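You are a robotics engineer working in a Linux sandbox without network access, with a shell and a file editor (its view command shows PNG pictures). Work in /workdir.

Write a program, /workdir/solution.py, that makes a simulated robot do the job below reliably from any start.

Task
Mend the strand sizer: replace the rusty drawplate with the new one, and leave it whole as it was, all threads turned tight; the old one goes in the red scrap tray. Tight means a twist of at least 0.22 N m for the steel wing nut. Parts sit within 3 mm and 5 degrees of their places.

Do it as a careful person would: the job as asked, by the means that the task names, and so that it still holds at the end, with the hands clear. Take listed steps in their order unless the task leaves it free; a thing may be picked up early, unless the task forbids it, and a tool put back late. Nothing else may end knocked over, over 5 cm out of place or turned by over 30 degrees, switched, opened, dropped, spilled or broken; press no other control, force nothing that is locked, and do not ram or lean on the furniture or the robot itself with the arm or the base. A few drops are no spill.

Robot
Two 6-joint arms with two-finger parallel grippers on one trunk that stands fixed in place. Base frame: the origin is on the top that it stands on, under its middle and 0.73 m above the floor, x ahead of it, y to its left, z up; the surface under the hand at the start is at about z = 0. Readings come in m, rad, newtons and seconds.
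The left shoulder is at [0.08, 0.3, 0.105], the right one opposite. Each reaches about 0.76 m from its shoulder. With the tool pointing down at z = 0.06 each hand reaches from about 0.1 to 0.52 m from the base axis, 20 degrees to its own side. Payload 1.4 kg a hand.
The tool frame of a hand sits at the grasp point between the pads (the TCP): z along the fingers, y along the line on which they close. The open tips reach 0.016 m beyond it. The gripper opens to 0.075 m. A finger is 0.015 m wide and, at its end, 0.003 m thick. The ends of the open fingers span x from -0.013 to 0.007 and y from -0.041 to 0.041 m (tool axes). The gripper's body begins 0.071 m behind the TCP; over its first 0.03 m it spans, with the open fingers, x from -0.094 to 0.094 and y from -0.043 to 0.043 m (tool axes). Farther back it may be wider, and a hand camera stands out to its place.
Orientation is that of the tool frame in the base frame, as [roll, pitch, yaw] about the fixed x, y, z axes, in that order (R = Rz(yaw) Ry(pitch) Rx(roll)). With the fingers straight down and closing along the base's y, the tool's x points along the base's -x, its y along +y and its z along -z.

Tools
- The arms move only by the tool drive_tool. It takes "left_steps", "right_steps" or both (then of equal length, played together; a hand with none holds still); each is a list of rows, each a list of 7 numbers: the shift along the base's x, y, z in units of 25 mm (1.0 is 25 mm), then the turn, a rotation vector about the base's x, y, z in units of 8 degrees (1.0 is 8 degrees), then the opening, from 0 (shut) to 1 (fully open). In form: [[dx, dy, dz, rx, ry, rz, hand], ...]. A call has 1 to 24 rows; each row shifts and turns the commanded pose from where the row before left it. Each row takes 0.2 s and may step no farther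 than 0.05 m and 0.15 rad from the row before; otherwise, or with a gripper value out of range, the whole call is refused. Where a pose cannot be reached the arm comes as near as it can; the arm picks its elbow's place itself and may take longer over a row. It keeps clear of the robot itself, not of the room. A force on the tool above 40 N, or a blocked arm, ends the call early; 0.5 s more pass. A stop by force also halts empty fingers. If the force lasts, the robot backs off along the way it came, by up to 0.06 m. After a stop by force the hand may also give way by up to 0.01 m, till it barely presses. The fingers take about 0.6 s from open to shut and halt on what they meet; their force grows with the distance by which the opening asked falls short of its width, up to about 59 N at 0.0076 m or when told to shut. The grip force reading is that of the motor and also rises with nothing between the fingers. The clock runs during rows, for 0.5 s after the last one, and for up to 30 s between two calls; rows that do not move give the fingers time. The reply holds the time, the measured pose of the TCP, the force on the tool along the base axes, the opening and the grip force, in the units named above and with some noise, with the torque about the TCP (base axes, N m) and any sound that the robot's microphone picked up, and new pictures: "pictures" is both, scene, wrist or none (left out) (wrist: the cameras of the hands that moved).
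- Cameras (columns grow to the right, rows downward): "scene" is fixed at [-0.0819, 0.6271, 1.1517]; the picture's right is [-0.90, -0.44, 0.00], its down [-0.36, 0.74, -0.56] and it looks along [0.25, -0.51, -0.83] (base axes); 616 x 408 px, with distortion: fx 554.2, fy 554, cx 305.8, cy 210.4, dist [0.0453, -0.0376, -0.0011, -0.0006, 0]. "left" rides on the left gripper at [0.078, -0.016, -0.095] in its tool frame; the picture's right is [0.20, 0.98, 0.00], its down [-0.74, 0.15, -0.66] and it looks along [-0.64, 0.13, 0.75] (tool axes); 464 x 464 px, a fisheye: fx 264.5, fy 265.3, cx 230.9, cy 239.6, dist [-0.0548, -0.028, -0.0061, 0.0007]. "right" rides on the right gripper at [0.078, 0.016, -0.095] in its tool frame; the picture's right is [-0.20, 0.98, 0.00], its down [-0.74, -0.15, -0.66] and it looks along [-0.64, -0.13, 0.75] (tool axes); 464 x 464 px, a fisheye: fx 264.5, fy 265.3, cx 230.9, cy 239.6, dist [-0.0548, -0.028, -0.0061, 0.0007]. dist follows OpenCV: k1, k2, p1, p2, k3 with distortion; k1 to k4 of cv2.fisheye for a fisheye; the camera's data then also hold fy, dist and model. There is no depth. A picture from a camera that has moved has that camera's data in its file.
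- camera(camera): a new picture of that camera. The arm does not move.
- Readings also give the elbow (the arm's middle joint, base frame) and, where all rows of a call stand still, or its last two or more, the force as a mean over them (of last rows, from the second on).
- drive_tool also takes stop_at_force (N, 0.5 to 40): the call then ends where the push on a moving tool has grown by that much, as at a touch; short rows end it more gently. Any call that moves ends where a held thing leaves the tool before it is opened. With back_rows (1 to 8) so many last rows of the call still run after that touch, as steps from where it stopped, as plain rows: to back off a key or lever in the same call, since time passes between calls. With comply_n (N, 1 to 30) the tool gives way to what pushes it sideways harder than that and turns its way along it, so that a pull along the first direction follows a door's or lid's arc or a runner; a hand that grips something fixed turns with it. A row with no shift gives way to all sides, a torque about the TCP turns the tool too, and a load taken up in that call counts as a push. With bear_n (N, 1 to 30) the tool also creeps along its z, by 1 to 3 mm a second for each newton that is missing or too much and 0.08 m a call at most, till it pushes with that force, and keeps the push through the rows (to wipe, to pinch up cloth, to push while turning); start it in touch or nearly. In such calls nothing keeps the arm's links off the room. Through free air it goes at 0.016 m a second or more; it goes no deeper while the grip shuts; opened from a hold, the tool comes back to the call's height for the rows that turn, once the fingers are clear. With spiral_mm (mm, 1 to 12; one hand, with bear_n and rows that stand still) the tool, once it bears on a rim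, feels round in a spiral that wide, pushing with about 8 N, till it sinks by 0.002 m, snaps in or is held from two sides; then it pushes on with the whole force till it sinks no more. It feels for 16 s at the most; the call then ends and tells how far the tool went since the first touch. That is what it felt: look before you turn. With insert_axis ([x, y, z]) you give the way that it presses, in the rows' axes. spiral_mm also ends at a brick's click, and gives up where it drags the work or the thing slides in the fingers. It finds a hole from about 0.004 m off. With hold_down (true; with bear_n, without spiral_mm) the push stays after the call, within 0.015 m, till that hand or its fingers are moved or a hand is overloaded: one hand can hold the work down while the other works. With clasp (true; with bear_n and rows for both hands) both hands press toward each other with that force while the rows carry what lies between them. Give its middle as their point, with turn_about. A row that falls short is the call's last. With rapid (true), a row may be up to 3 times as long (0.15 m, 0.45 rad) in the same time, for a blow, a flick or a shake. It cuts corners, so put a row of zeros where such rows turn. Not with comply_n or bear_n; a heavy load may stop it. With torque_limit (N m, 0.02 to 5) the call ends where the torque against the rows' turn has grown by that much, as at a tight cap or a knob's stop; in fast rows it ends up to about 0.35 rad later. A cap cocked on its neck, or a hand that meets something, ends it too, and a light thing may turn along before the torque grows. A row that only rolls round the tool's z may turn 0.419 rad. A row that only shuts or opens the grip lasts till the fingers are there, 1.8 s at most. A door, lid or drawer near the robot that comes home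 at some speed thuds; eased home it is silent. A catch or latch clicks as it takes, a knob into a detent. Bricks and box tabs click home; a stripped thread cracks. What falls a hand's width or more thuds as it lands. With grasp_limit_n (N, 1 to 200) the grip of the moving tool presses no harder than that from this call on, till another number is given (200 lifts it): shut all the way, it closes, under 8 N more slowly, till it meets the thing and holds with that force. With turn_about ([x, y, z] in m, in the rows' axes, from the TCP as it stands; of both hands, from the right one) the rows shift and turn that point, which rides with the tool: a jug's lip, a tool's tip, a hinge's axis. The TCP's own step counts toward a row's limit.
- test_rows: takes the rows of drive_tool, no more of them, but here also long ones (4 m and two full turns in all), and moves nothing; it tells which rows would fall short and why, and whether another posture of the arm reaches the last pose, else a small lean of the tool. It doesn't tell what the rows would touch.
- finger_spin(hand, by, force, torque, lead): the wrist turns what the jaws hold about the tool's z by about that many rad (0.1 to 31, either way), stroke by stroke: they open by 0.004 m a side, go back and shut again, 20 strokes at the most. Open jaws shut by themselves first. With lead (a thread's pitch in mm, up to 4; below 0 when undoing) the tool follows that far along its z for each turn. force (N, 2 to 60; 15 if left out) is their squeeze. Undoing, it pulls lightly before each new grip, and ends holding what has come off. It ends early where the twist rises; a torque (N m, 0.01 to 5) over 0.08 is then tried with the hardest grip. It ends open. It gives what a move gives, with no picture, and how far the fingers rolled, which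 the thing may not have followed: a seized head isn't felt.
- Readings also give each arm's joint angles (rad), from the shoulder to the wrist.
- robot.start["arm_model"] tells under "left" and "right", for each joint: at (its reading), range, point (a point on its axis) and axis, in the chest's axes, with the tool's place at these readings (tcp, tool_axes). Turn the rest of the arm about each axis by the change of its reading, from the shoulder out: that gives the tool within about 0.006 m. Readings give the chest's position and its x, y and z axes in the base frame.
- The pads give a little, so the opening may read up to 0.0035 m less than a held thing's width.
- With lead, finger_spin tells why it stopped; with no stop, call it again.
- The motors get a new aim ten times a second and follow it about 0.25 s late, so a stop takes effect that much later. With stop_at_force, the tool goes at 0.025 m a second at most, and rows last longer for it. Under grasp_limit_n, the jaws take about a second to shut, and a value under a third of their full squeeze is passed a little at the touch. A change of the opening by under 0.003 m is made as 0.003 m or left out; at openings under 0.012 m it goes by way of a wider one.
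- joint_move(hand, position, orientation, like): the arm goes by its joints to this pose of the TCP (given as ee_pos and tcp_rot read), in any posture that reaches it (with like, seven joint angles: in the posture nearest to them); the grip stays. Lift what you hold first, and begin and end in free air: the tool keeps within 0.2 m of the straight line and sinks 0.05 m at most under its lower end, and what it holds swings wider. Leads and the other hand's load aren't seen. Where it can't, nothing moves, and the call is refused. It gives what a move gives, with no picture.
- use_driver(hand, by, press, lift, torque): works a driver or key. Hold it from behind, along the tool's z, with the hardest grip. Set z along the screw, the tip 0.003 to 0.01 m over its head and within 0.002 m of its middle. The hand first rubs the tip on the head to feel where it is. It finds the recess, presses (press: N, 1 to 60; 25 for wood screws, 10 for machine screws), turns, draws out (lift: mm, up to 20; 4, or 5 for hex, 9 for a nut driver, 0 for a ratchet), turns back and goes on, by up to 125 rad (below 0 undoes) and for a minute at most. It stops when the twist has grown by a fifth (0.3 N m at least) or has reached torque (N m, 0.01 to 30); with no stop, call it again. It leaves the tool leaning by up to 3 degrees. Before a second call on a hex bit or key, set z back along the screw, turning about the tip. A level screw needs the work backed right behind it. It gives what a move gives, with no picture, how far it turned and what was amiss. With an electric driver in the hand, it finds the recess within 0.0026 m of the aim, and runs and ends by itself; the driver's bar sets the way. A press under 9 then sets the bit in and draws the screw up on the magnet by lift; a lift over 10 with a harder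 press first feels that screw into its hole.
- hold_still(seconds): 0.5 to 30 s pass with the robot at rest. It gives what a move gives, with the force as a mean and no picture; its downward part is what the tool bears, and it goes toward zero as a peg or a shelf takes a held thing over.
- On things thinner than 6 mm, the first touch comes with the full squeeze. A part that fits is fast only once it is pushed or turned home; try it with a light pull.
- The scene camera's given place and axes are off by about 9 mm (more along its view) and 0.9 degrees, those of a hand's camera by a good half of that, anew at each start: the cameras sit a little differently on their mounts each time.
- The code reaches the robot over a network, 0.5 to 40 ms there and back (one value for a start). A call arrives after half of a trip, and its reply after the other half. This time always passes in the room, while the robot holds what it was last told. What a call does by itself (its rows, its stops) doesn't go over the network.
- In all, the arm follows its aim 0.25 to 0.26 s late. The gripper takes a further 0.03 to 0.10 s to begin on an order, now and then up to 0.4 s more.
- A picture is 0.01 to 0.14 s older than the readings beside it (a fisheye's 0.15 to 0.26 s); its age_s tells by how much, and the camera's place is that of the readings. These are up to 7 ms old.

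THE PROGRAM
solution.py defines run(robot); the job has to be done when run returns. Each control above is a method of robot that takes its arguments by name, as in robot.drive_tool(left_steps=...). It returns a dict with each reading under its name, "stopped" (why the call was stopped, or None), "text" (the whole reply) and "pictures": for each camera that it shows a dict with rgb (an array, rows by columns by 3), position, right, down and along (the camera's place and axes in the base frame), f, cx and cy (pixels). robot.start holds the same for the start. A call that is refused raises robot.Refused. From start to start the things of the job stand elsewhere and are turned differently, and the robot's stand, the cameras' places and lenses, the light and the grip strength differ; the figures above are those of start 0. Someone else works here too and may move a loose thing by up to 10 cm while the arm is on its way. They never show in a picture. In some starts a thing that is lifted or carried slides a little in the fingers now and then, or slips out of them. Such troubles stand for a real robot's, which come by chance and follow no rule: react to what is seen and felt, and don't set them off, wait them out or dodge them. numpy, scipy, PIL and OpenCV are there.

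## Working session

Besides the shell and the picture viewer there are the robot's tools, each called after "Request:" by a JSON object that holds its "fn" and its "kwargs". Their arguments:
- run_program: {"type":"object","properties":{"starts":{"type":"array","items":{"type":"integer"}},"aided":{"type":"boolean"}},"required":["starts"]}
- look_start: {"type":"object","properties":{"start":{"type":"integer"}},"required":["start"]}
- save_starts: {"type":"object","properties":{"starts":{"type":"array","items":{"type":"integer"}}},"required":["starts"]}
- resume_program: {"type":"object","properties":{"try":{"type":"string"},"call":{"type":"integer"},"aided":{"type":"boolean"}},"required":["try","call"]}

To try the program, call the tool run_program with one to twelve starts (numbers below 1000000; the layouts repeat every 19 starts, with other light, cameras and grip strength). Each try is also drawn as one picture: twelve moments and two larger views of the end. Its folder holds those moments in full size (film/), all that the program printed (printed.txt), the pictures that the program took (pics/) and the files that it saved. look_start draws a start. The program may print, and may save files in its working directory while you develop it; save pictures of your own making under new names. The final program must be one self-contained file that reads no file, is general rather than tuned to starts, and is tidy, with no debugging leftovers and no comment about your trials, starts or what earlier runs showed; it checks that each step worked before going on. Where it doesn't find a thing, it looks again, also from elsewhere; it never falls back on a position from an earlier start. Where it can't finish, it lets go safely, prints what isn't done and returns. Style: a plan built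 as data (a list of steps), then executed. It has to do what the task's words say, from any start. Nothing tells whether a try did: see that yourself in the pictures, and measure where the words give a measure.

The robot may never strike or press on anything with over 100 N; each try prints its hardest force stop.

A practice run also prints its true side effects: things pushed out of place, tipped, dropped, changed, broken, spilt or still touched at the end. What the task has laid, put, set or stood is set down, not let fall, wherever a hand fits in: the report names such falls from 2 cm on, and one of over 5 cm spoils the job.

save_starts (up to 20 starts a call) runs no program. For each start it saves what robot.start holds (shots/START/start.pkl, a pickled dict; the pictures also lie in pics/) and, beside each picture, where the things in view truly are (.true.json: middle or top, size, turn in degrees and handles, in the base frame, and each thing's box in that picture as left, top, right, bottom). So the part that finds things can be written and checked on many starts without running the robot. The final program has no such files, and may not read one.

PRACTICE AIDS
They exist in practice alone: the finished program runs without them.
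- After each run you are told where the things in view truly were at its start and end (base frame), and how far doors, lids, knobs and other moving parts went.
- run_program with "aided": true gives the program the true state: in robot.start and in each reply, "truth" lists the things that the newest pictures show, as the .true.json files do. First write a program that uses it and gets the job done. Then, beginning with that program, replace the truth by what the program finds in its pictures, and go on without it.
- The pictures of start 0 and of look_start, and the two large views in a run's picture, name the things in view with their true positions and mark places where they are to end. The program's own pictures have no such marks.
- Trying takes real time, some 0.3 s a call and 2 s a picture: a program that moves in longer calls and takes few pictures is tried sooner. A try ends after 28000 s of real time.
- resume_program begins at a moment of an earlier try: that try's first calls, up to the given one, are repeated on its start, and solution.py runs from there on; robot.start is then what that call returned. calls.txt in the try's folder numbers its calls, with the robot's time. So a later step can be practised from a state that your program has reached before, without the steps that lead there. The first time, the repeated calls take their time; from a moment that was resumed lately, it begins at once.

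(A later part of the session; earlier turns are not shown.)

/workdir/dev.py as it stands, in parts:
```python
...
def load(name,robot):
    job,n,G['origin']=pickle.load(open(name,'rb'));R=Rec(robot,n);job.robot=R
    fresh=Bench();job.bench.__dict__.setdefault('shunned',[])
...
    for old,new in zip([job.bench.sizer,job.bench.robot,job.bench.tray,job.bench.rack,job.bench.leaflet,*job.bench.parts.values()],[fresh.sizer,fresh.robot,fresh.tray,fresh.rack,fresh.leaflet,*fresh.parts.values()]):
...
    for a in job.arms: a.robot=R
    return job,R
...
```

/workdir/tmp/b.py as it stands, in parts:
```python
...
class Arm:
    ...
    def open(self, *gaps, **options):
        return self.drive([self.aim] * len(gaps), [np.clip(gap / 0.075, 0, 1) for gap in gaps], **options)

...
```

```bash
cd /workdir && cat dev.py | head -150
```

```text
"""dev harness: runs PLAN steps with checkpoints, logs and overlays"""
from dv import *
import os, traceback, g_job, f_bench, c_view
from g_job import *
SKIP=('left_','right_','chest','clock','right joints','left joints','stops so','taken')
class Rec:
    def __init__(s,robot,n0=0): s.robot=robot;s.start=robot.start;s.Refused=robot.Refused;s.log=[('start',{},robot.start)];s.truth=robot.start.get('truth');s.n=n0;s.clock=0
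    def __getattr__(s,n):
        def f(**k):
            r=getattr(s.robot,n)(**k);s.n+=1;s.log.append((n,k,{a:b for a,b in r.items() if a!='pictures' or KEEP}));s.clock=r.get('clock',s.clock)
            if r.get('truth'): s.truth=r['truth']
            ex=[l for l in r['text'].split('\n') if l and not l.startswith(SKIP)]
            if ex and n!='camera' and 'every row is in reach' not in r['text']: print('   !',s.n,[e[:95] for e in ex])
            return r
        return f
KEEP=False
G=dict(R=None,fits=[],view=None,job=None,origin=None)
_fit=Fit.__init__
def fit_init(self,view,*a,**k):
    _fit(self,view,*a,**k);self.view=view;G['fits'].append(self)
Fit.__init__=fit_init
def flush():
    v=G['view']
    if v is None: return
    im=canvas(v,2);best={}
    for f in G['fits']:
        if f.view is v and hasattr(f,'good'):
            k=len(f.outline.view.size)*0+f.nplanes
            if k not in best or f.match>=best[k].match: best[k]=f
    for f in best.values(): drawfit(im,f)
    cv2.imwrite(f'v{v.n:04d}.jpg',label(im,f'{v.n} '+' '.join(f'{f.match:.2f}/{f.count}' for f in best.values())))
    G['fits']=[];G['view']=None
def fit_init2(self,view,shape,*a,**k):
    self.nplanes=len(shape.planes);fit_init(self,view,shape,*a,**k)
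Fit.__init__=fit_init2
_pic=Arm.picture
def picture(self):
    flush();r=self.robot.camera(camera=self.side)['pictures'][self.side];v=View(r);v.n=G['R'].n;G['view']=v;v.shot=r;return v
Arm.picture=picture
_sv=Mover.scene_view
def scene_view(self):
    flush();v=_sv(self);v.n=G['R'].n;G['view']=v;return v
Mover.scene_view=scene_view
_look=Bench.look
def look(self,arm,**k):
    t0=arm.tool;h0=arm.held;v=_look(self,arm,**k)
    s=f'  look {v.n} {arm.side} tool {arm.tool[:3,3]*1000} located {getattr(v,"located",None)} jump {np.r_[(arm.tool-t0)[:3,3]*1000,np.degrees(rotvec(arm.tool@inv(t0)))]}'
    if arm.load: s+=f'\n       felt {getattr(v,"felt",None)} held {arm.held[:3,3]*1000} change {mmdeg(six_of(inv(h0)@arm.held))} at {mmdeg(six_of(arm.tool@arm.held))}'
    print(s);truth()
    os.makedirs('views',exist_ok=True)
    pickle.dump(dict(shot=v.shot,pose=v.pose,doubt=v.doubt,hand=arm.hand,gap=arm.gap,side=arm.side,load=arm.load and arm.load.name,held=arm.held,
        places={t.name:t.place for t in self.things()},mounted={p.name:p.mounted for p in self.parts.values()},truth=G['R'].truth,origin=G['origin']),open(f'views/{v.n:04d}.pkl','wb'))
    return v
Bench.look=look
def truth():
    R=G['R']
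    if not R.truth: return
    if G['origin'] is None:
        c=[t['centre'] for t in R.truth if t['name']=='green clamp bar']
        if c: G['origin']=np.array([c[0][0],c[0][1],0])
    if G['origin'] is None: return
    now={(t['name'][-9:],*np.round((np.array(t['centre'])-G['origin'])*1000).astype(int).tolist(),t['yaw'],t['tilt']) for t in R.truth if 'centre' in t}
    seen=G.setdefault('seen',set());new=now-seen;seen|=now
    if new: print('       truth',sorted(new))
def traced(cls,name,show=lambda s,a,r:''):
    old=getattr(cls,name);static=isinstance(cls.__dict__[name],staticmethod)
    def f(self,*a,**k):
        r=old(*a,**k) if static else old(self,*a,**k)
        if G['R']: print(f'  {name} #{G["R"].n} t={G["R"].clock}',show(self,a,r))
        return r
    setattr(cls,name,f)
def st(arm): return f'tool {arm.tool[:3,3]*1000} roll {np.degrees(arm.polar(arm.tool)[2]):.0f} lag {(arm.reading-arm.aim)[:3,3]*1000} F {arm.force} Tz {arm.torque[2]:.2f} gap {arm.gap*1000:.1f}'
traced(Handler,'open_ways',lambda s,a,r:f'{[(w[:2]*1000).round().tolist() for w in r[:4]]}')
traced(Handler,'drag',lambda s,a,r:' '.join(st(x) for x in s.arms if not x.resting))
traced(Handler,'choose',lambda s,a,r:r and f'{a[0].name} {r[0].side} {r[1].tool[:3,3]*1000} w {r[1].width*1000:.0f}/{r[1].opening*1000:.0f} makeshift {r[1].makeshift:.2f} lean {np.degrees(slant(a[0].place@r[1].tool)):.0f} roll {np.degrees(r[0].polar(a[0].place@r[1].tool)[2]):.0f}')
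traced(Handler,'parking',lambda s,a,r:f'{a[1].name} {mmdeg(six_of(r))}')
traced(Handler,'lower',lambda s,a,r:f'above {r*1000:.1f} '+st(a[0]))
traced(Handler,'lift',lambda s,a,r:st(a[0]))
traced(Mover,'go',lambda s,a,r:st(a[0]))
traced(Job,'stroke',lambda s,a,r:f'{r} z {a[1].place[2,3]*1000:.1f} '+st(a[0]))
traced(Job,'comes_off',lambda s,a,r:f'{r} '+st(a[0]))
traced(Job,'tighten',lambda s,a,r:st(a[0]))
traced(Arm,'settle',lambda s,a,r:f'miss {apart(s.eased(a[0])[0],s.tool,.06)*1000:.1f} '+st(s))
for nm in ('follow','find','follow_nut','seated'): traced(Bench,nm,lambda s,a,r:f'{a[1].name} {r} '+(f'{mmdeg(six_of(a[1].place))}' if a[1].place is not None else ''))
def where(p): return f'{p.place[:3,3]*1000} tilt {np.degrees(np.arccos(p.place[2,2].clip(-1,1))):.0f}' if p.place is not None else None
traced(Bench,'identify',lambda s,a,r:f'{a[1].name} near {a[2][0][:3,3]*1000} {r} merit {s.last[0]:.2f} {where(a[1])}')
traced(Bench,'oddities',lambda s,a,r:f'view {getattr(a[0],"n",0)} '+' '.join(f'{m*1e6:.0f}@{(p*1000).round()}' for m,p in r))
traced(Handler,'release',lambda s,a,r:st(a[0]))
traced(Handler,'square_up',lambda s,a,r:st(a[0]))
traced(Handler,'grip',lambda s,a,r:st(a[0]))
def save(job,name):
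    rs=[(a,a.robot,a.reply) for a in job.arms];R=job.robot;job.robot=None
    for a,_,r in rs: a.robot=None;a.reply={k:v for k,v in r.items() if k!='pictures'}
    pickle.dump((job,R.n,G['origin']),open(name,'wb'));job.robot=R
    for a,_,r in rs: a.robot=R;a.reply=r
def load(name,robot):
    job,n,G['origin']=pickle.load(open(name,'rb'));R=Rec(robot,n);job.robot=R
    fresh=Bench();job.bench.__dict__.setdefault('shunned',[])
    for a in job.arms: a.__dict__.setdefault('missed',[])
    for old,new in zip([job.bench.sizer,job.bench.robot,job.bench.tray,job.bench.rack,job.bench.leaflet,*job.bench.parts.values()],[fresh.sizer,fresh.robot,fresh.tray,fresh.rack,fresh.leaflet,*fresh.parts.values()]):
        keep={k:v for k,v in old.__dict__.items() if k in('place','mounted','last_place')};old.__dict__.pop('last_known',0);old.__dict__.update(new.__dict__);old.__dict__.update(keep)
    for a in job.arms: a.robot=R
    return job,R
def run_steps(robot,first=0,last=99,ck=None,extra=None,before=None):
    sys.stdout=open('out.txt','w',buffering=1);t0=time.time()
    if ck: job,R=load(f'/workdir/runs/{ck}/ck{first}.pkl',robot)
    else: R=Rec(robot);job=None
    G['R']=R;truth()
    try:
        job=job or Job(R)
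        if extra: extra(job,R)
        else:
          for i,(step,name) in list(enumerate(PLAN))[first:last]:
            print(f'== {i} {step} {name} call {R.n} t={R.clock} real {time.time()-t0:.0f}')
            if before: before(job,i)
            if not job.attempt(getattr(job,step),*([job.bench.parts[name]] if name else [])):
                print('GAVE UP',i,step,name,file=sys.__stdout__);print('GAVE UP')
                job.attempt(job.let_go);break
            if before: before(job,-1)
            save(job,f'ck{i+1}.pkl')
    except Exception as e:
        traceback.print_exc(file=sys.stdout);print('FAILED',repr(e),file=sys.__stdout__)
    finally:
        flush();print('real',time.time()-t0,'cpu',time.process_time());pickle.dump(R.log,open('log.pkl','wb'));sys.stdout=sys.__stdout__
        if job and before: before(job,-1)
        if job: save(job,'end.pkl')
```

```bash
cd /workdir && cat src/f_bench.py
```

```text
from e_arm import *  # dev


# ---------------------------------------------------------------- what is known of the bench

def on_top(shift, turn, rise=0.3 * MM):
    """The doubt of a thing that stands on a level top."""
    return spread(np.array([shift, shift, rise]), np.array([0.2 * DEG, 0.2 * DEG, turn]))


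def at_cells(cells, points):
    """The values of a map of the bench under these points."""
    index = np.round((points[..., :2] + SPAN) / CELL).astype(int).clip(0, len(cells) - 1)
    return cells[index[..., 1], index[..., 0]]


def plain_cells(view):
    """The cells that show nothing but the bench's plain top, and those that show the brighter paper of the leaflet."""
    level, tinted = cv2.GaussianBlur(view.rgb.mean(2), (0, 0), 1.0), np.linalg.norm(view.tint, axis=2)
    near = view.overhead(level * (tinted < 0.13))[np.linalg.norm(GRID, axis=2) < 0.2]
    if (near > 60).sum() < 200:
        return np.zeros((2, *GRID.shape[:2]), bool)
    level /= np.median(near[near > 60])
    ripple = cv2.morphologyEx(level, cv2.MORPH_GRADIENT, np.ones((3, 3), np.uint8))
    masks = (tinted < 0.13) & (level > 0.6) & (level < 1.3) & (ripple < 0.14), (tinted < 0.25) & (level > 1.2)
    close = np.linalg.norm(GRID - view.pose[:3, 3], axis=2) < 2.2 * view.pose[2, 3]
    bare, paper = (view.overhead(mask.astype(np.uint8)) * close for mask in masks)
    return cv2.morphologyEx(bare, cv2.MORPH_OPEN, np.ones((9, 9), np.uint8)) > 0, paper > 0


def patches(view, mask, height):
    """The patches of a mask, laid on a level plane: the middle, the long axis (as y) and the sides of each."""
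    flat = cv2.morphologyEx(view.overhead(mask, height), cv2.MORPH_CLOSE, np.ones((3, 3), np.uint8))
    for contour in cv2.findContours(flat, cv2.RETR_EXTERNAL, cv2.CHAIN_APPROX_SIMPLE)[0]:
        middle, sides, angle = cv2.minAreaRect(contour)
        yaw = wrap(angle * DEG + (sides[0] > sides[1]) * np.pi / 2, np.pi)
        yield pose([*(np.array(middle) * CELL - SPAN), 0]) @ spin(yaw), (np.sort(sides) + 1) * CELL


def match(view, shape, seen, doubt, others, wide):
    """Fit a shape near a pose in the camera's frame. On a small shape, edges are sought close by only."""
    reaches = (8, 5, 3, 2, 1.5) if np.ptp(shape.corners, axis=0).max() > 0.06 else (4, 3, 2, 1.5)
    return Fit(view, shape, seen @ search([(view, seen, others)], shape, doubt) if wide else seen, doubt, others, reaches)


def sighting(view, shape, place, doubt, others, wide=False):
    """Fit a shape near a pose on the bench. The fit's `found` is the pose at which it is seen."""
    seen = inv(view.pose) @ place
    doubt = doubt + moved_doubt(inv(seen), view.doubt)
    fit = match(view, shape, seen, doubt, view.among(others), wide)
    fit.found = view.pose @ fit.place
    return fit


def best_of(fits, least):
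    good = (fit for fit in fits if fit.match >= least and fit.firm >= least / 2 and fit.count >= 15)
    return max(good, key=lambda fit: fit.match, default=None)


def spot(view, shape, colour, height, size, others=(), least=0.6):
    """Look for a shape anywhere in a picture, starting from the patches of a colour that have about this size."""
    guesses = [(abs(np.log(sides / size)).sum(), place) for place, sides in patches(view, view.coloured(colour), height)
               if 0.45 * size[1] < sides[1] < 1.6 * size[1] + 0.02 and 0.4 * size[0] < sides[0] < 2.5 * size[0] + 0.02
               and not any(other.colour == colour and other.distance(place[:3, 3]) < 8 * MM for other in others)]
    return best_of((sighting(view, shape, place, on_top(4 * MM + 0.05 * size[1], 6 * DEG), others, wide=True)
                    for _, place in sorted(guesses, key=lambda guess: guess[0])[:3]), least)


class Bench:
    """Where the things are, in the sizer's frame, and which cells of the bench were seen bare."""

    def __init__(self):
        self.sizer, self.robot = Thing("sizer", FRAME + STUDS), Thing("robot", ROBOT, pose())
        self.tray, self.rack = Thing("scrap tray", TRAY, looks=TRAY_HULL), Thing("plate rack", RACK)
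        self.leaflet = Thing("leaflet", LEAFLET)
        parts = [nut("right wing nut", -STUD_Y), nut("left wing nut", STUD_Y), collar("right collar", -STUD_Y),
                 collar("left collar", STUD_Y), bar("clamp bar"), plate("rusty plate", OLD_PLATE, (0, -25, 25)),
                 plate("new plate", NEW_PLATE, (-38, 38, 0))]
        self.parts = {part.name: part for part in parts}
        self.new = self.parts["new plate"]
        self.new.place, self.new.mounted, self.racked = None, False, True
        self.bare, self.shunned = np.zeros(GRID.shape[:2], bool), []

    def things(self, *but):
        things = [self.sizer, self.tray, self.rack, self.leaflet, *self.parts.values()] if self.sizer.place is not None else []
        return [thing for thing in things if thing.place is not None and thing not in but]

    def forget(self, part):
        """From now on, a part's place is not known. Tells the one that it had."""
        part.last_place, part.place, part.mounted = part.place, None, False
        self.racked &= part is not self.new
        return part.last_place

    def landmark(self):
        """The sizer with the parts on it that cannot turn, as one shape, and all other things."""
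        fixed = [part for part in self.parts.values() if part.mounted and part.pieces is not NUT]
        pieces = [piece for part in fixed for piece in placed(part.pieces, part.place)]
        return Shape(*self.sizer.pieces, *pieces), self.things(self.sizer, *fixed)

    def clearances(self, points, *but):
        """How close each point comes to the things on the bench."""
        return np.min([thing.distance(points) for thing in [self.robot, *self.things()] if thing not in but], axis=0)

    def clearance(self, points, *but):
        return self.clearances(points, *but).min()

    def charted(self):
        """The cells of which it is known what stands there."""
        near = [thing.distance(GRID + EZ * thing.low[0, 2]) < 30 * MM for thing in self.things() if thing.place[2, 3] < 0.01]
        return np.any([cv2.dilate(self.bare.astype(np.uint8), np.ones((5, 5), np.uint8)), *near], axis=0)

    def elbow_room(self, reserved):
        """How far each cell is from all that is not bare bench, or too close to a loose part."""
        free = self.bare & (self.robot.distance(GRID) > 15 * MM)
        for at in self.shunned:
            free &= np.linalg.norm(GRID - at, axis=2) > 0.03
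        for thing in self.things() + reserved:
            if thing.place[2, 3] < 0.01:
                free &= thing.distance(GRID) > (30 * MM if isinstance(thing, Part) else 5 * MM)
        return cv2.distanceTransform(free.astype(np.uint8), cv2.DIST_L2, 5) * CELL

    # ---- seeing

    @staticmethod
    def know_fingers(arm, view):
        """Learn from the fingers in a picture how the camera sits on the hand."""
        hand, doubt = arm.expect(arm.hand_at)
        fit = match(view, fingers(arm.gap), hand, doubt, [(PALM, hand)], np.trace(doubt[:3, :3]) > (2 * MM) ** 2)
        if fit.match > 0.6:
            arm.learn(arm.hand_at, fit)

    def look(self, arm, just_gripped=False):
        """Take a hand picture, and learn from it where the hand is and how it holds its load."""
        view = arm.picture()
        if arm.gap > 0.07:
            self.know_fingers(arm, view)
        view.blinds = [(fingers(arm.gap), arm.hand), (PALM, arm.hand)]
        view.pose, view.doubt = arm.expect(arm.camera_at)
        if arm.load:
            self.feel_plate(arm, view, just_gripped) if arm.load.thin else self.feel(arm, view)
            view.blinds.append((arm.load.shape, arm.hand @ arm.held))
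        if self.sizer.place is not None:
            self.locate(arm, view)
            self.bare |= plain_cells(view)[0]
        return view

    def locate(self, arm, view):
        shape, others = self.landmark()
        unsure = np.trace(view.doubt[:3, :3]) > (4 * MM) ** 2
        for wide in (True,) if unsure else (False, True):
            fit = sighting(view, shape, pose(), spread(0.5 * MM, 0.2 * DEG), others, wide)
            view.located = fit.match > 0.6 and fit.count > 80
            if view.located:
                arm.learn(lambda state: inv(arm.camera_at(state)), fit)
                view.pose, view.doubt = arm.expect(arm.camera_at)
            if view.located or len(fit.outline.points) < 100:
                return

    def feel(self, arm, view):
        """See how the load sits in the fingers: as it did, or a little aside, or else slid down and swung."""
        part, seen = arm.load, arm.hand @ arm.held
        others = view.among(self.things())
        for slid, (along, down, swing) in enumerate([(0.7, 0.25, 0.7), (1.5, 0.5, 1), (1.5, 4, 6)]):
            doubt = spread(np.array([along, 0.4, down]) * MM, np.array([0.5, swing, 4 if part.round else 0.7]) * DEG)
            doubt = moved_doubt(pose(turn=inv(arm.held)), doubt)
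            fit = best_of((match(view, part.shape, seen @ spin(turn), doubt, others, slid) for turn in part.wobble),
                          part.likeness)
            view.felt = fit is not None and (slid or np.linalg.norm((fit.place - seen)[:3, 3]) < 1.6 * MM)
            if view.felt:
                arm.held = inv(arm.hand) @ fit.place
                return

    def feel_plate(self, arm, view, just_gripped):
        """A held plate shows only its edge, and a slide looks much like a shift sideways. So the first picture tells
        how it sits between the pads, and later on it can only have slid or swung in its own plane."""
        shape, others = self.looks(arm.load, arm.tool @ arm.held), view.among(self.things())

        def fit(shift, turn, wide, swing=0):
            held = pose(turn=rot(EY * swing * DEG)) @ arm.held
            doubt = moved_doubt(inv(held), spread(np.array(shift) * MM, np.array(turn) * DEG))
            return match(view, shape, arm.hand @ held, doubt, others, wide)

        if just_gripped:
            least, fits = 50, [fit((1.5, 0.6, 0.3), (0.8, 0.5, 0.8), True)]
        else:
            still = fit((0.3, 0.05, 0.3), (0.08, 0.3, 0.08), False)
            least, swings = max(1.7 * still.count, 90), (0, -18, 18, -36, 36) if still.match < 0.6 else ()
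            fits = [fit((1.5, 0.05, 4), (0.08, 6, 0.08), True, swing) for swing in swings]
        best = max(fits, key=lambda fit: fit.count, default=None)
        view.felt = (0 if just_gripped else still.count, [fit.count for fit in fits])  # dev
        if best and best.count > least:
            arm.held = inv(arm.hand) @ best.place

    def find_leaflet(self, views):
        """Find the foot of the standing leaflet: a strip of paper with bare bench before it and at its ends."""
        tally = sum(paper * 1.0 - bare for bare, paper in map(plain_cells, views)).clip(-1, 1).astype(np.float32)
        best, (depth, width) = 1.2, LEAFLET_FOOT
        reach = np.arange(-104, 105) * CELL
        for yaw in np.arange(0, 360, 3) * DEG:
            x, y, _ = np.moveaxis(carry(spin(-yaw), np.stack(np.meshgrid(reach, reach, [0]), -1)[:, :, 0]), -1, 0)
            foot = (abs(y) < width) & (abs(x - 0.02) < 0.02)
            rim = (abs(y) < width + 0.03) & (abs(x - 0.005) < 0.035) & ~foot
            score = cv2.filter2D(tally, -1, foot / foot.sum() - rim / rim.sum(), borderType=cv2.BORDER_CONSTANT)
            if score.max() > best:
                best = score.max()
                self.leaflet.place = pose(GRID.reshape(-1, 3)[score.argmax()]) @ spin(yaw) @ pose(EX * depth)

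    def looks(self, thing, place):
        return NEW_PLATE_STANDING if thing is self.new and abs(place[2, 0]) < 0.3 else thing.looks

    def outfit(self, thing):
        """What to look for to find a thing, and what else is about: the rack and its plate count as one."""
        if self.racked and thing in (self.rack, self.new):
            return self.rack, Shape(*RACK, *placed(NEW_PLATE_STANDING.pieces, RACKED)), self.things(self.rack, self.new)
        return thing, self.looks(thing, thing.place), self.things(thing)

    def note(self, thing, fit):
        if fit:
            thing.place = upright(fit.found) if slant(fit.found) < 3 * DEG else fit.found
            if thing.pieces is NUT and abs(thing.lowest(thing.place)) < 6 * MM:
                # A nut hardly shows how far off it is, but it lies on the bench.
                ray = carry(thing.place, thing.middle) - fit.outline.view.pose[:3, 3]
                thing.place = shifted(thing.place, -ray * thing.lowest(thing.place) / ray[2])
            if self.racked and thing is self.rack:
                turned = self.new.place is not None and self.new.place[:3, 0] @ thing.place[:3, 0] < 0
                self.new.place = thing.place @ RACKED @ spin(np.pi * turned)
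        return fit is not None

    def follow(self, view, thing):
        """Look for a thing about where it was."""
        thing, shape, others = self.outfit(thing)
        for wide in (False, True):
            doubt = thing.doubt(thing.place, *((8 * MM, 6 * DEG, 3 * MM) if wide else (2 * MM, 2 * DEG, MM)))
            fits = (sighting(view, shape, thing.place @ spin(turn), doubt, others, wide) for turn in thing.wobble)
            if self.note(thing, best_of(fits, thing.likeness)):
                return True
        return False

    def find(self, views, thing):
        """Look for a thing anywhere in some pictures."""
        thing, shape, others = self.outfit(thing)
        fits = (spot(view, shape, thing.colour, 0.6 * thing.size[2], np.sort(thing.size[:2]), others, 0.4) for view in views)
        fits = [fit for fit in fits if fit and fit.match > 0.6 and fit.count > 90]
        return self.note(thing, max(fits, key=lambda fit: fit.firm * fit.match * fit.count, default=None))

    def seated(self, view, part, seat, play=0.5 * MM):
        """Whether a part is seen to sit in a seat, which leaves it some play to slide along and to lean."""
        doubt, shape = spread([0.5 * MM, play, 2 * MM], np.array([1.5, 1.3 + 0.4 * play / MM, 1]) * DEG), self.looks(part, seat)
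        fits = [sighting(view, shape if part.thin else part.shape, seat, doubt, self.things(part), wide) for wide in (False, True)]
        fits = [fit for fit in fits if fit.match > 0.7 and fit.count > 25
                and (abs(carry(inv(seat) @ fit.found, part.points) - part.points) < (2.7 * MM + 0.7 * play, 2 * MM + 3 * play, 3 * MM)).all()]
        return self.note(part, max(fits, key=lambda fit: fit.match, default=None))

    def follow_nut(self, view, part, turns=range(0, 180, 10)):
        """See how a nut stands on its stud."""
        doubt = on_top(0.3 * MM, 5 * DEG, 2 * MM)
        fit = best_of((sighting(view, part.shape, part.place @ spin(turn * DEG), doubt, self.things(part)) for turn in turns), part.likeness)
        if fit:
            part.place = pose([*part.home[:2, 3], fit.found[2, 3]], upright(fit.found))
        return fit is not None

    # ---- looking for a part that has slipped or was moved

    def expected(self, view):
        """What each second pixel should show: the point, how far it is, and its colour (-1 for the bench)."""
        pixels = np.stack(np.meshgrid(*[np.arange(0, count, 2.0) for count in view.size]), axis=-1)
        rays, things = view.rays(pixels.reshape(-1, 2)), view.among([self.robot, *self.things()])
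        depth, colour = np.hstack([cast(things, some) for some in np.array_split(rays, 12)])
        ways = rays @ view.pose[:3, :3].T
        floor = view.pose[2, 3] / np.maximum(-ways[:, 2], 1e-3)
        colour, depth = np.where(floor < depth, -1, colour), np.minimum(depth, floor)
        colour[~view.shows(pixels).ravel() | (-ways[:, 2] < 0.55)] = COLOURS.index("black")
        return [values.reshape(pixels.shape[:2] + values.shape[1:])
                for values in (view.pose[:3, 3] + ways * depth[:, None], depth, colour)]

    def oddities(self, view, part):
        """Where a picture shows something that could be this part, and no known thing: areas and points."""
        points, depth, colour = self.expected(view)

        def within(codes, margin):
            return cv2.erode(np.isin(colour, codes).astype(np.uint8), np.ones((margin, margin), np.uint8))

        others = [COLOURS.index(name) for name in ("wood", "green", "red") if name != part.colour]
        if part.colour == "steel":
            grey = cv2.erode((np.linalg.norm(view.tint, axis=2) < 0.2).astype(np.uint8), np.ones((3, 3), np.uint8))
            edges = cv2.morphologyEx(np.log(view.smooth.mean(2) + 20), cv2.MORPH_GRADIENT, np.ones((3, 3), np.uint8))
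            odd = grey[::2, ::2] * (((edges[::2, ::2] - 0.09) / 0.1).clip(0, 1) * within([-1], 5) + within(others, 3))
            odd *= (colour != -1) | at_cells(self.charted(), points)
        else:
            odd = view.coloured(part.colour)[::2, ::2] * within([-1, *others], 3)
        area = odd * (2 * depth / view.focal[0]) ** 2 * (abs(points) < 0.45).all(-1)
        points, area, found = points[area > 0], area[area > 0], []
        while len(area) and len(found) < 3:
            seeds = points[::1 + len(points) // 300]
            near = np.linalg.norm((seeds[:, None] - points)[..., :2], axis=2) < 0.6 * part.size.max()
            near = near[(near @ area).argmax()]
            middle = np.average(points[near], 0, area[near])
            found.append((area[near].sum(), np.r_[middle[:2], np.median(points[near, 2])]))
            points, area = points[~near], area[~near]
        return [(size, at) for size, at in found if size > (8 * MM) ** 2]

    def tops(self, at, reach):
        """The heights of the level tops near a point on which something could lie."""
        around = at + np.array(box(*[(-reach, 0, reach)] * 2, [0]))
        heights = np.zeros(len(around))
        for thing in self.things(self.leaflet):
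            inside = carry(inv(thing.place), around)[:, None, :2]
            under = ((inside > thing.low[:, :2]) & (inside < thing.high[:, :2])).all(2)
            under &= (thing.high - thing.low)[:, :2].min(1) > 10 * MM
            heights = np.maximum(heights, (under * (thing.high[:, 2] + thing.place[2, 3])).max(1) * (thing.place[2, 2] > 0.99))
        return np.unique(heights.round(3))

    def guesses(self, part, at):
        """The poses in which a part could lie near a point. Of those that look alike, it is the least turned one."""
        before = heading(part.last_place[:3, 1]) - np.pi / 2
        return [pose([*at[:2], height]) @ spin(before + (yaw - period / 2) * DEG) @ part.laid(turn)
                for height in self.tops(at, 0.08 * part.size.max() + 2 * MM)
                for turn, period in part.rests for yaw in range(0, period, 12)]

    def possible(self, part, place):
        """Whether a part at this pose would not be sunk into the bench or into another thing."""
        points = carry(place, part.points)
        sunk = [thing.shape.holds(carry(inv(thing.place), points), 3 * MM) for thing in self.things(part, self.leaflet)]
        return part.lowest(place) > -6 * MM and np.any(sunk, axis=0).mean() < 0.15

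    def identify(self, views, part, guesses):
        """Find out from close pictures whether a part lies near one of these poses."""
        step = max(part.size.max() / 40, MM)
        others = [thing for thing in self.things(part) if thing.distance(guesses[0][:3, 3]) < part.size.max()]
        shifts, ranking = np.array(box(*[np.arange(-10, 11) * step] * 2, [0])), []
        for guess in guesses if views else ():
            places = np.tile(guess, (len(shifts), 1, 1))
            places[:, :3, 3] += shifts
            lines = [Outline(view, part.looks, inv(view.pose) @ guess, view.among(others), 150) for view in views]
            score = sum((likeness(line, inv(line.view.pose) @ places, 1.5 * step / MM)
                         for line in lines if len(line.points) > 20), np.zeros(len(places))) / len(views)
            ranking.append((score.max(), places[score.argmax()]))
        best, found = 0, None
        for score, place in sorted(ranking, key=lambda guess: -guess[0])[:6 if part.round else 4]:
            if not part.round:
                sights = [(view, inv(view.pose) @ place, view.among(others)) for view in views]
                place = place @ search(sights, part.looks, part.doubt(place, 2 * step, 5 * DEG, 3 * step, 9 * DEG), 7, 600)
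            doubt = part.doubt(place, 1.5 * MM, 5 * DEG, MM, 2 * DEG)
            fits = [sighting(view, part.looks, place, doubt, self.things(part)) for view in views]
            seen = np.mean([min(fit.match, 3 * fit.firm) for fit in fits if len(fit.outline.points) > 20] or 0)
            print('      guess', round(score, 2), np.round([(fit.match, fit.firm, fit.count) for fit in fits], 2).tolist(), (place[:3, 3] / MM).round(), np.degrees(np.arccos(place[2, 2].clip(-1, 1))).round()) if DEBUG else 0  # dev
            fit = max(fits, key=lambda fit: fit.match * fit.count)
            if seen > 0.3 + 0.25 * part.likeness and seen + score > best and self.possible(part, fit.found):
                best, found = seen + score, fit
        self.last = best, found  # dev
        if self.note(part, found) and part.thin:
            self.tell_ends(views, part)
        return found is not None

    @staticmethod
    def tell_ends(views, plate):
        """See from the holes in a plate's face which way round it lies."""
        lopsided = 0
        for view in views:
            pits = cv2.morphologyEx(np.log(view.smooth.mean(2) + 8), cv2.MORPH_BLACKHAT, np.ones((13, 13), np.uint8))
            lopsided += view.sample(pits, view.project(carry(inv(view.pose) @ plate.place, HOLES))) ** 2 @ HOLES[:, 1]
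        print('      lopsided', lopsided)  # dev
        plate.place = plate.place @ spin(np.pi * (lopsided < 0))
DEBUG = False  # dev
```

View /workdir/runs/035_start153/v0200.jpg

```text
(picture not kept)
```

```bash
cd /workdir && cat src/d_things.py src/b_solids.py
```

```text
from c_view import *  # dev


# ---------------------------------------------------------------- the things of the job (mm)
# The sizer's frame serves as the room's: its origin is on the bench under the sizer's middle, y runs along the
# clamp bar to the left, z up. A loose part's origin is the middle of its underside.

STUD_Y, STUD_TOP, POST_TOP, THREAD_TOP, PITCH = 74 * MM, 125 * MM, 80 * MM, 117.5 * MM, 1.25 * MM
TIP = 15.5 * MM


def chamfered(x, y, z, cut):
    return box(both(x), both(y - cut), (z,)) + box(both(x - cut), both(y), (z,))


def placed(pieces, place):
    return [(carry(place, np.array(corners) * MM) / MM, colour) for corners, colour in pieces]


FRAME = [(box(both(44.8), both(124.9), (1.5, 22.2)), "wood")]
FRAME += [(box(both(16.8), (47 * s, 91.7 * s), (22.2, 80)), "wood") for s in (-1, 1)]
STUDS = [(drum(4, (80, 122), 74 * s, 12) + drum(2.7, (125,), 74 * s, 12), "steel") for s in (-1, 1)]
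BAR = [(box(both(17), both(91.9), (0, 16)), "green")]
COLLAR = [(drum(11, (0, 14.2)), "brass")]
WING = [(8, 3.4), (10.9, 2.9), (17.2, 5.7), (24.5, 16.2), (21.3, 22.9), (13.7, 20.7), (8, 10)]
NUT = [(drum(9.45, (0, 11.3)), "steel")]
NUT += [([(r * s, y, z) for r, z in WING for y in both(1.5)], "steel") for s in (-1, 1)]
OLD_PLATE, NEW_PLATE = ([(box(both(1.5), both(55), (0, 55)), colour)] for colour in ("rust", "steel"))
# A plate's holes lie in this strip, and grow wider toward its y.
HOLES = np.array(box([0], np.arange(-40, 41), np.arange(23, 33))) * MM
# Standing on wood, the new plate mirrors it: only its top edge stands out.
NEW_PLATE_STANDING = Shape((box(both(1.5), both(55), (54.9, 55)), "grey"), (box(both(1.5), both(55), (0, 54.9)), "wood"))
RACK = [(box(both(24.9), both(75), (0, 5)), "wood")]
RACK += [(box((2 * s, 13.8 * s), both(57.7), (5, 20.5)), "wood") for s in (-1, 1)]
RACKED = pose(EZ * 6 * MM)
TRAY = [(box(both(58), both(83), (0, 4)), "red")]
TRAY += [(box((57 * s, 60 * s), both(84), (0, 30)), "red") for s in (-1, 1)]
TRAY += [(box(both(60), (82 * s, 85 * s), (0, 30)), "red") for s in (-1, 1)]
TRAY_HULL = [(chamfered(57.7, 83, 1, 7) + chamfered(60.1, 84.6, 28, 7), "red")]
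# The leaflet stands like a tent. It is given a berth at its ends, and more at its ridge, where the wrist passes.
LEAFLET_FOOT = np.array([96.5, 210]) * MM
LEAFLET = [(box(both(max(96.5 - 0.36 * z, 55)), both(235 + z / 5), (z, z + 30)), "grey") for z in range(0, 270, 30)]
ROBOT = [(drum(48, (0, 70)), "black"), (drum(26, (70, 600)), "black")]
ROBOT += [(box((15, 105), (255 * s, 345 * s), (0, 240)), "black") for s in (-1, 1)]
ROBOT += [(box((22, 98), (198 * s, 402 * s), (0, 5)), "black") for s in (-1, 1)]

# A finger's cross-sections in the tool's frame: z, x from, x to, y from, y to.
FINGER = np.array([(15.4, -6.7, 5.1, 0, 2.9), (-10.7, -29.2, 5.1, 0.6, 7.35), (-54.4, -61.6, 5.5, 3.6, 25.1)])
PALM = Shape((box((-90, 15), both(75), (-130, -50)), "black"))


def finger_cuts(gap, side, sections=FINGER):
    return [box((a, b), side * (gap / MM / 2 + np.array([c, d])), (z,)) for z, a, b, c, d in sections]


def fingers(gap):
    cuts = [finger_cuts(gap, side) for side in (-1, 1)]
    return Shape(*[(finger[k] + finger[k + 1], "black") for finger in cuts for k in (0, 1)])


def finger_edges(gap):
    """Points along the edges of the fingers' ends."""
    return np.vstack([np.linspace(*finger_cuts(gap, side)[:2], 20).reshape(-1, 3) for side in (-1, 1)]) * MM


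def hand_points(gap):
    """Points all over the hand, in the tool's frame: the fingers with a wide berth, its body, wrist and camera."""
    points = []
    for t in np.linspace(0, 1, 9):
        ys = gap / MM / 2 + np.array([3.6 * t, 2.9 + 24 * t])
        points += box(np.linspace(-6.7 - 87.3 * t, 5.3, 2 + int(4 * t)), (*ys, *-ys), (15.4 - 81.4 * t,))
    points += box(np.linspace(-94, 7, 6), np.linspace(-50, 50, 6), (-66,))
    points += box((-94, -44, 7), (-50, 0, 50), np.arange(-100, -230, -30))
    points += box((35, 62, 92), (-30, 0, 30), (-82, -115))
    return np.array(points) * MM


class Thing:
    """Something on the bench: its shape, how it looks, and its pose if that is known."""

    def __init__(self, name, pieces, place=None, looks=None):
        self.name, self.pieces, self.place = name, pieces, place
        self.shape, self.looks, self.colour = Shape(*pieces), Shape(*(looks or pieces)), pieces[0][1]
        self.low, self.high = (np.array([edge(corners, axis=0) for corners, _ in pieces]) * MM for edge in (np.min, np.max))
        self.size, self.middle = self.high.max(0) - self.low.min(0), (self.high.max(0) + self.low.min(0)) / 2
        # A nut mirrors what is round it and has thin wings: less of it shows, and only at the right turn.
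        self.likeness, self.wobble = (0.42, np.arange(-20, 21, 10) * DEG) if pieces is NUT else (0.6, [0])

    def distance(self, points):
        """How far points are from the boxes round the thing's pieces."""
        inside = carry(inv(self.place), points)[..., None, :]
        return np.linalg.norm(inside - inside.clip(self.low, self.high), axis=-1).min(-1)

    def doubt(self, place, shift, turn, rise, tip=0.2 * DEG):
        """The doubt of a pose on a level top, in the thing's own frame."""
        return moved_doubt(pose(self.middle, inv(place)), spread(np.array([shift, shift, rise]), np.array([tip, tip, turn])))

    def laid(self, turn):
        """The pose in which the thing, turned like this, touches a level top with its middle over the origin."""
        corners = carry(pose(turn=turn), self.shape.corners - self.middle)
        return pose(-EZ * corners[:, 2].min(), turn) @ pose(-self.middle)


class Grasp:
    """The tool's pose in a part's frame, and the part's width there.

    A makeshift grasp only serves to set up a part that lies turned as `lay` tells.
    """

    def __init__(self, tool, width, makeshift=0.0, spare=21 * MM, lay=np.eye(3)):
        self.tool, self.width, self.makeshift, self.lay = tool, width, makeshift, lay
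        self.opening = min(width + spare, 0.075)


class Part(Thing):
    """A part that belongs at `home`, sinks to `seat` by its weight, and is free once its underside is above `entry`.

    `rests` are the ways in which it can lie: a turn, and after how many degrees round the vertical it looks the same.
    `pinches` are for a part that lies anyhow: the line on which the fingers close, a point on it, the width there,
    and how far the fingertips go beyond that line.
    """

    def __init__(self, name, pieces, bores, home, entry, grasps, rests, pinches):
        super().__init__(name, pieces, pose(home), pieces + bores)
        self.home, self.entry, self.grasps, self.rests, self.pinches = pose(home), entry, grasps, rests, pinches
        self.seat, self.mounted, self.fell, self.last_place, self.tried = self.home, True, False, self.home, []
        self.round, self.thin = self.size.max() < 0.06, self.size.min() < 0.005
        corners = self.shape.corners
        self.points = np.linspace(corners, corners * (1, -1, 1), 1 if self.round else 15).reshape(-1, 3)

    last_known = property(lambda self: carry(self.last_place, self.middle))

    def lowest(self, place):
        return carry(place, self.shape.corners)[:, 2].min()

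    def off_seat(self):
        """How far the part is from its seat, whichever way round it is."""
        middle = np.linalg.norm(carry(self.place, self.middle) - carry(self.seat, self.middle))
        turn = slant(self.place) if self.round else max(slant(self.place), abs(self.place[1, 0]))
        return middle + turn * self.size.max() / 2

    def makeshifts(self):
        """Grasps from above for the part as it lies."""
        down = -self.place[2, :3]
        for rank, (across, at, width, deepest) in enumerate(self.pinches):
            along = unit(down - across * (across @ down))
            for way, pitch, short in product((-1, 1), (0, -15, 15, -30, 30, -40, 40), np.linspace(0, max(deepest, 2), 4)):
                z = rot(across * pitch * DEG) @ along
                tool = pose(at + z * ((deepest - short) * MM - TIP), np.column_stack([np.cross(way * across, z), way * across, z]))
                if z @ down > 0.72 and not self.shape.holds(carry(tool, finger_edges((width + 1) * MM))).any():
                    for spare in (21, 9):
                        cost = 2 + 0.6 * rank + 0.01 * abs(pitch) + 0.3 * short + 0.04 * (21 - spare)
                        yield Grasp(tool, width * MM, cost, spare * MM, self.place[:3, :3])


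def grasps_across(hold, width):
    """Grasps across a long part: at its middle or a little aside, upright or leaning along it."""
    return [Grasp(downward((0, -way * aside * MM, hold), way * np.pi / 2, lean * DEG, way * np.pi / 2), width)
            for way in (-1, 1) for aside in (0, 15) for lean in (-10, -5, 0, 5, 10, 15)]


def nut(name, y):
    grasps = [Grasp(downward(EZ * 19.5 * MM, yaw), 19 * MM) for yaw in (0, np.pi)]
    rests = [(np.eye(3), 180), (rot(EX * 121 * DEG), 360)]
    rests += [(rot(EX * 90 * DEG) @ rot(EZ * roll * DEG), 360) for roll in (-19, 0, 19)]
    pinches = [(EZ, EZ * 5.6 * MM, 11.3, -0.5), (EY, EZ * 5.6 * MM, 19, 2), (EX, EZ * 16.2 * MM, 49, 8)]
    part = Part(name, NUT, [(drum(4.1, (-0.1, 11.4)), "black")], (0, y, 110 * MM), STUD_TOP, grasps, rests, pinches)
    part.place, part.seat = part.home @ spin(np.pi / 2), pose((0, y, THREAD_TOP))
    return part


def collar(name, y):
    grasps = [Grasp(downward(EZ * 18.5 * MM, yaw * DEG), 21.4 * MM) for yaw in range(0, 360, 30)]
    rests = [(np.eye(3), 1), (rot(EX * 90 * DEG), 180)]
    pinches = [(EZ, EZ * 7.1 * MM, 14.2, -0.5), (EX, EZ * 7.1 * MM, 21.4, 6)]
    return Part(name, COLLAR, [], (0, y, 96 * MM), STUD_TOP, grasps, rests, pinches)


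def bar(name):
    bores = [(drum(4.7, (-0.1, 16.1), y), "black") for y in both(74)]
    rests = [(np.eye(3), 180), (rot(EY * 90 * DEG), 180)]
    pinches = [(across, np.array([0, y, 8]) * MM, width, depth)
               for y in (0, -30, 30) for across, width, depth in ((EX, 34, 5), (EZ, 16, 0))]
    return Part(name, BAR, bores, (0, 0, POST_TOP), STUD_TOP, grasps_across(19.5 * MM, 34 * MM), rests, pinches)


def plate(name, pieces, asides):
    rests = [(np.eye(3), 180), (rot(EY * 90 * DEG), 180)]
    pinches = [(EZ, np.array([0, y, 27.5]) * MM, 55, 4.5) for y in asides]
    return Part(name, pieces, [], (0, 0, 24.3 * MM), POST_TOP, grasps_across(50 * MM, 3 * MM), rests, pinches)
from a_geom import *  # dev


# ---------------------------------------------------------------- solids

# Colours as (log red/green, log blue/green), which shadows hardly change.
TINT = {"grey": (0, 0), "steel": (0, 0), "black": (0, 0), "wood": (0.26, -0.45), "green": (-0.45, -0.30),
        "brass": (0.25, -1.20), "rust": (0.80, -0.55), "red": (1.05, -0.10)}
COLOURS = list(TINT)
TINTS = np.array(list(TINT.values()), float)


class Shape:
    """A rigid thing made of convex pieces, each given by its corners (mm) and its colour."""

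    def __init__(self, *pieces):
        self.pieces = pieces
        planes, starts, ends, sides, owner = [], [], [], [], []
        count = 0
        for index, (corners, _) in enumerate(pieces):
            hull = ConvexHull(np.asarray(corners, float) * MM)
            starts.append(sum(map(len, planes)))
            planes.append(np.unique(hull.equations.round(7), axis=0))
            for face, others in enumerate(hull.neighbors):
                for k, other in enumerate(others):
                    normals = hull.equations[[face, other], :3]
                    if other > face and normals[0] @ normals[1] < 0.99999:
                        ends.append(np.delete(hull.simplices[face], k) + count)
                        sides.append(normals)
                        owner.append(index)
            count += len(corners)
        self.corners = np.vstack([corners for corners, _ in pieces]) * MM
        self.planes, self.starts = np.vstack(planes), np.array(starts)
        self.ends, self.sides, self.owner = np.array(ends), np.array(sides), np.array(owner)
        self.sharp = (self.sides[:, 0] * self.sides[:, 1]).sum(1) < 0.6
        self.colour = np.array([COLOURS.index(colour) for _, colour in pieces])

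    def cast(self, eye, rays):
        """How far each ray goes before it meets the shape, and the piece that it meets."""
        slope = rays @ self.planes[:, :3].T
        reach = -(self.planes[:, :3] @ eye + self.planes[:, 3]) / np.where(abs(slope) < 1e-9, 1e-9, slope)
        enter = np.maximum.reduceat(np.where(slope < 0, reach, -np.inf), self.starts, axis=1)
        leave = np.minimum.reduceat(np.where(slope >= 0, reach, np.inf), self.starts, axis=1)
        depth = np.where((enter < leave) & (enter > 0), enter, np.inf)
        return depth.min(1), depth.argmin(1)

    def holds(self, points, depth=0.0):
        """Which points are inside the shape, at least this deep."""
        return (np.maximum.reduceat(points @ self.planes[:, :3].T + self.planes[:, 3], self.starts, axis=1) < -depth).any(1)

    def outline(self, eye, spacing, most):
        """Sample the edges that face the eye, at least `spacing` rad apart: edge numbers and shares along them."""
        a, b = self.corners[self.ends[:, 0]], self.corners[self.ends[:, 1]]
        facing = (self.sides * (eye - a)[:, None]).sum(2) > 0
        drawn = np.flatnonzero((facing[:, 0] != facing[:, 1]) | (self.sharp & facing[:, 0]))
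        seen = np.linalg.norm(unit(a - eye) - unit(b - eye), axis=1)[drawn]
        counts = np.ceil(seen / max(spacing, seen.sum() / most) - 0.25).astype(int)
        edges = np.repeat(drawn, counts)
        order = np.arange(len(edges)) - np.repeat(np.cumsum(counts) - counts, counts)
        return edges, (order + 0.5) / np.repeat(counts, counts)


def box(xs, ys, zs):
    return [(x, y, z) for x in xs for y in ys for z in zs]


def drum(radius, zs, y=0.0, sides=16):
    angles = np.arange(sides) * 2 * np.pi / sides
    return [(radius * np.cos(a), y + radius * np.sin(a), z) for z in zs for a in angles]


def both(size):
    return -size, size
```

```bash
cd /workdir && cat > tmp/q138.py <<'E'
import pickle,numpy as np
np.set_printoptions(precision=3,suppress=True,linewidth=200)
L=pickle.load(open('runs/035_start138/log.pkl','rb'))
print(L[0][2]['arm_model']['left']['range'])
for i in list(range(341,350))+list(range(402,421)):
    n,k,r=L[i]
    if n=='camera': continue
    rows=np.array(k['left_steps'])
    print(i,len(rows),'sum',rows[:,:3].sum(0)*25,rows[:,3:6].sum(0)*8,'pos',np.array(r['left_ee_pos'])*1000,np.array(r['left_joint angles']),[l for l in r['text'].split('\n') if 'reach' in l])
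E
python3 tmp/q138.py
```

```text
[[-2.58309, 3.01942], [-1.53589, 2.05949], [0.0, 0.0], [0.03491, 3.05433], [-1.53589, 1.53589], [0.03491, 3.10669], [-2.05949, 2.05949]]
341 4 sum [  1.    2.4 107.7] [ 0.057  0.029 -0.132] pos [147.7 -14.8 158.1] [1.285 0.279 0.    1.36  1.381 1.56  0.066] []
342 6 sum [122.7   2.4   0.1] [  1.318  -3.856 -20.518] pos [270.  -13.7 158.6] [ 1.035  0.475  0.     1.087  1.457  1.559 -0.538] []
344 1 sum [-0.1  0.6 -0.7] [ 2.183  0.825 -0.12 ] pos [276.7 -24.4 157.7] [ 1.037  0.517  0.     1.026  1.459  1.562 -0.545] []
345 1 sum [-3.7  1.6  0.2] [0.739 0.882 0.447] pos [274.4 -23.5 155.8] [ 1.038  0.517  0.     1.037  1.459  1.56  -0.536] []
346 1 sum [0.  0.  1.2] [ 0.     0.    -0.029] pos [275.1 -23.5 156.5] [ 1.037  0.515  0.     1.035  1.461  1.56  -0.536] []
347 1 sum [0.1 0.  0. ] [ 0.     0.    -0.023] pos [274.7 -23.6 156.6] [ 1.038  0.515  0.     1.035  1.461  1.56  -0.536] []
348 1 sum [0. 0. 0.] [ 0.    -0.006 -0.023] pos [274.7 -23.6 156.6] [ 1.038  0.515  0.     1.035  1.461  1.56  -0.536] []
402 1 sum [  0.1  -0.2 -11.7] [ 1.604  1.054 -0.023] pos [274.8 -22.6 161.6] [ 1.03   0.497  0.     1.038  1.459  1.541 -0.548] []
404 2 sum [-5.6 11.2 -3. ] [2.67  1.312 0.029] pos [269.9 -13.6 155.5] [ 1.031  0.483  0.     1.086  1.461  1.546 -0.548] []
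405 1 sum [-0.6  2.1  3. ] [0.636 0.464 0.143] pos [270.4 -13.4 155.3] [ 1.028  0.483  0.     1.086  1.461  1.545 -0.55 ] ['left hand out of reach, approached as far as the arm can: row 1 (row 1: joint 4 at its end (1 is at the shoulder); short by 0.005 m and 0.017 rad)']
406 1 sum [0.  0.2 6.7] [0.006 0.    0.   ] pos [270.2 -13.4 156. ] [ 1.03   0.482  0.     1.086  1.461  1.545 -0.55 ] ['left hand out of reach, approached as far as the arm can: row 1 (row 1: joint 4 at its end (1 is at the shoulder); short by 0.005 m and 0.0 rad)']
407 1 sum [0.  0.2 6.1] [0.006 0.    0.   ] pos [270.3 -12.4 158.7] [ 1.028  0.473  0.     1.087  1.463  1.545 -0.55 ] ['left hand out of reach, approached as far as the arm can: row 1 (row 1: joint 4 at its end (1 is at the shoulder); short by 0.004 m and 0.0 rad)']
408 1 sum [0.  0.1 3.6] [0.006 0.    0.   ] pos [270.9 -13.3 160.5] [ 1.028  0.475  0.     1.079  1.463  1.545 -0.55 ] []
409 1 sum [-0.9  0.8 -0.7] [1.129 0.665 0.017] pos [270.9 -13.4 160.5] [ 1.028  0.475  0.     1.079  1.463  1.545 -0.55 ] []
411 1 sum [-1.8  1.9 -1.9] [ 0.894  0.957 -0.04 ] pos [267.2  -8.8 156.9] [ 1.028  0.464  0.     1.11   1.463  1.541 -0.55 ] []
412 1 sum [ 1.9 -2.7  1.8] [-0.006  0.155  0.103] pos [267.6  -9.4 157.4] [ 1.028  0.464  0.     1.107  1.463  1.541 -0.55 ] ['left hand out of reach, approached as far as the arm can: row 1 (row 1: joint 4 at its end (1 is at the shoulder); short by 0.005 m and 0.0 rad)']
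413 1 sum [0.  0.2 4.6] [0.006 0.    0.   ] pos [267.4  -9.2 159.3] [ 1.028  0.461  0.     1.105  1.463  1.541 -0.55 ] []
414 1 sum [-0.2  0.2  3.2] [-0.286 -0.223  0.023] pos [267.3  -9.2 159.3] [ 1.028  0.459  0.     1.105  1.463  1.541 -0.55 ] ['left hand out of reach, approached as far as the arm can: row 1 (row 1: joint 4 at its end (1 is at the shoulder); short by 0.006 m and 0.0 rad)']
415 1 sum [0.  0.1 2.8] [0. 0. 0.] pos [266.2  -7.6 161.6] [ 1.028  0.45   0.     1.11   1.463  1.541 -0.55 ] []
416 1 sum [ 2.  -2.4 -0.4] [0.882 0.47  0.017] pos [266.3  -7.5 161.7] [ 1.028  0.45   0.     1.11   1.464  1.541 -0.55 ] ['left hand out of reach, approached as far as the arm can: row 1 (row 1: joint 4 at its end (1 is at the shoulder); short by 0.004 m and 0.017 rad)']
417 1 sum [ 3. -4.  0.] [0.991 0.516 0.069] pos [266.6  -7.4 160.9] [ 1.028  0.45   0.     1.114  1.463  1.541 -0.55 ] ['left hand out of reach, approached as far as the arm can: row 1 (row 1: joint 4 at its end (1 is at the shoulder); short by 0.004 m and 0.017 rad)']
418 1 sum [0.  0.2 5.9] [0.006 0.    0.   ] pos [266.9  -8.  162.3] [ 1.028  0.45   0.     1.107  1.464  1.541 -0.55 ] ['left hand out of reach, approached as far as the arm can: row 1 (row 1: joint 4 at its end (1 is at the shoulder); short by 0.004 m and 0.0 rad)']
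419 1 sum [ 2.4 -3.5 -0.6] [1.209 0.619 0.063] pos [267.1  -8.  161.6] [ 1.028  0.452  0.     1.108  1.463  1.541 -0.55 ] ['left hand out of reach, approached as far as the arm can: row 1 (row 1: joint 4 at its end (1 is at the shoulder); short by 0.004 m and 0.017 rad)']
420 1 sum [ 2.3 -3.6  0.1] [1.089 0.498 0.08 ] pos [266.7  -7.4 160.2] [ 1.028  0.452  0.     1.114  1.463  1.541 -0.55 ] ['left hand out of reach, approached as far as the arm can: row 1 (row 1: joint 4 at its end (1 is at the shoulder); short by 0.004 m and 0.017 rad)']
```

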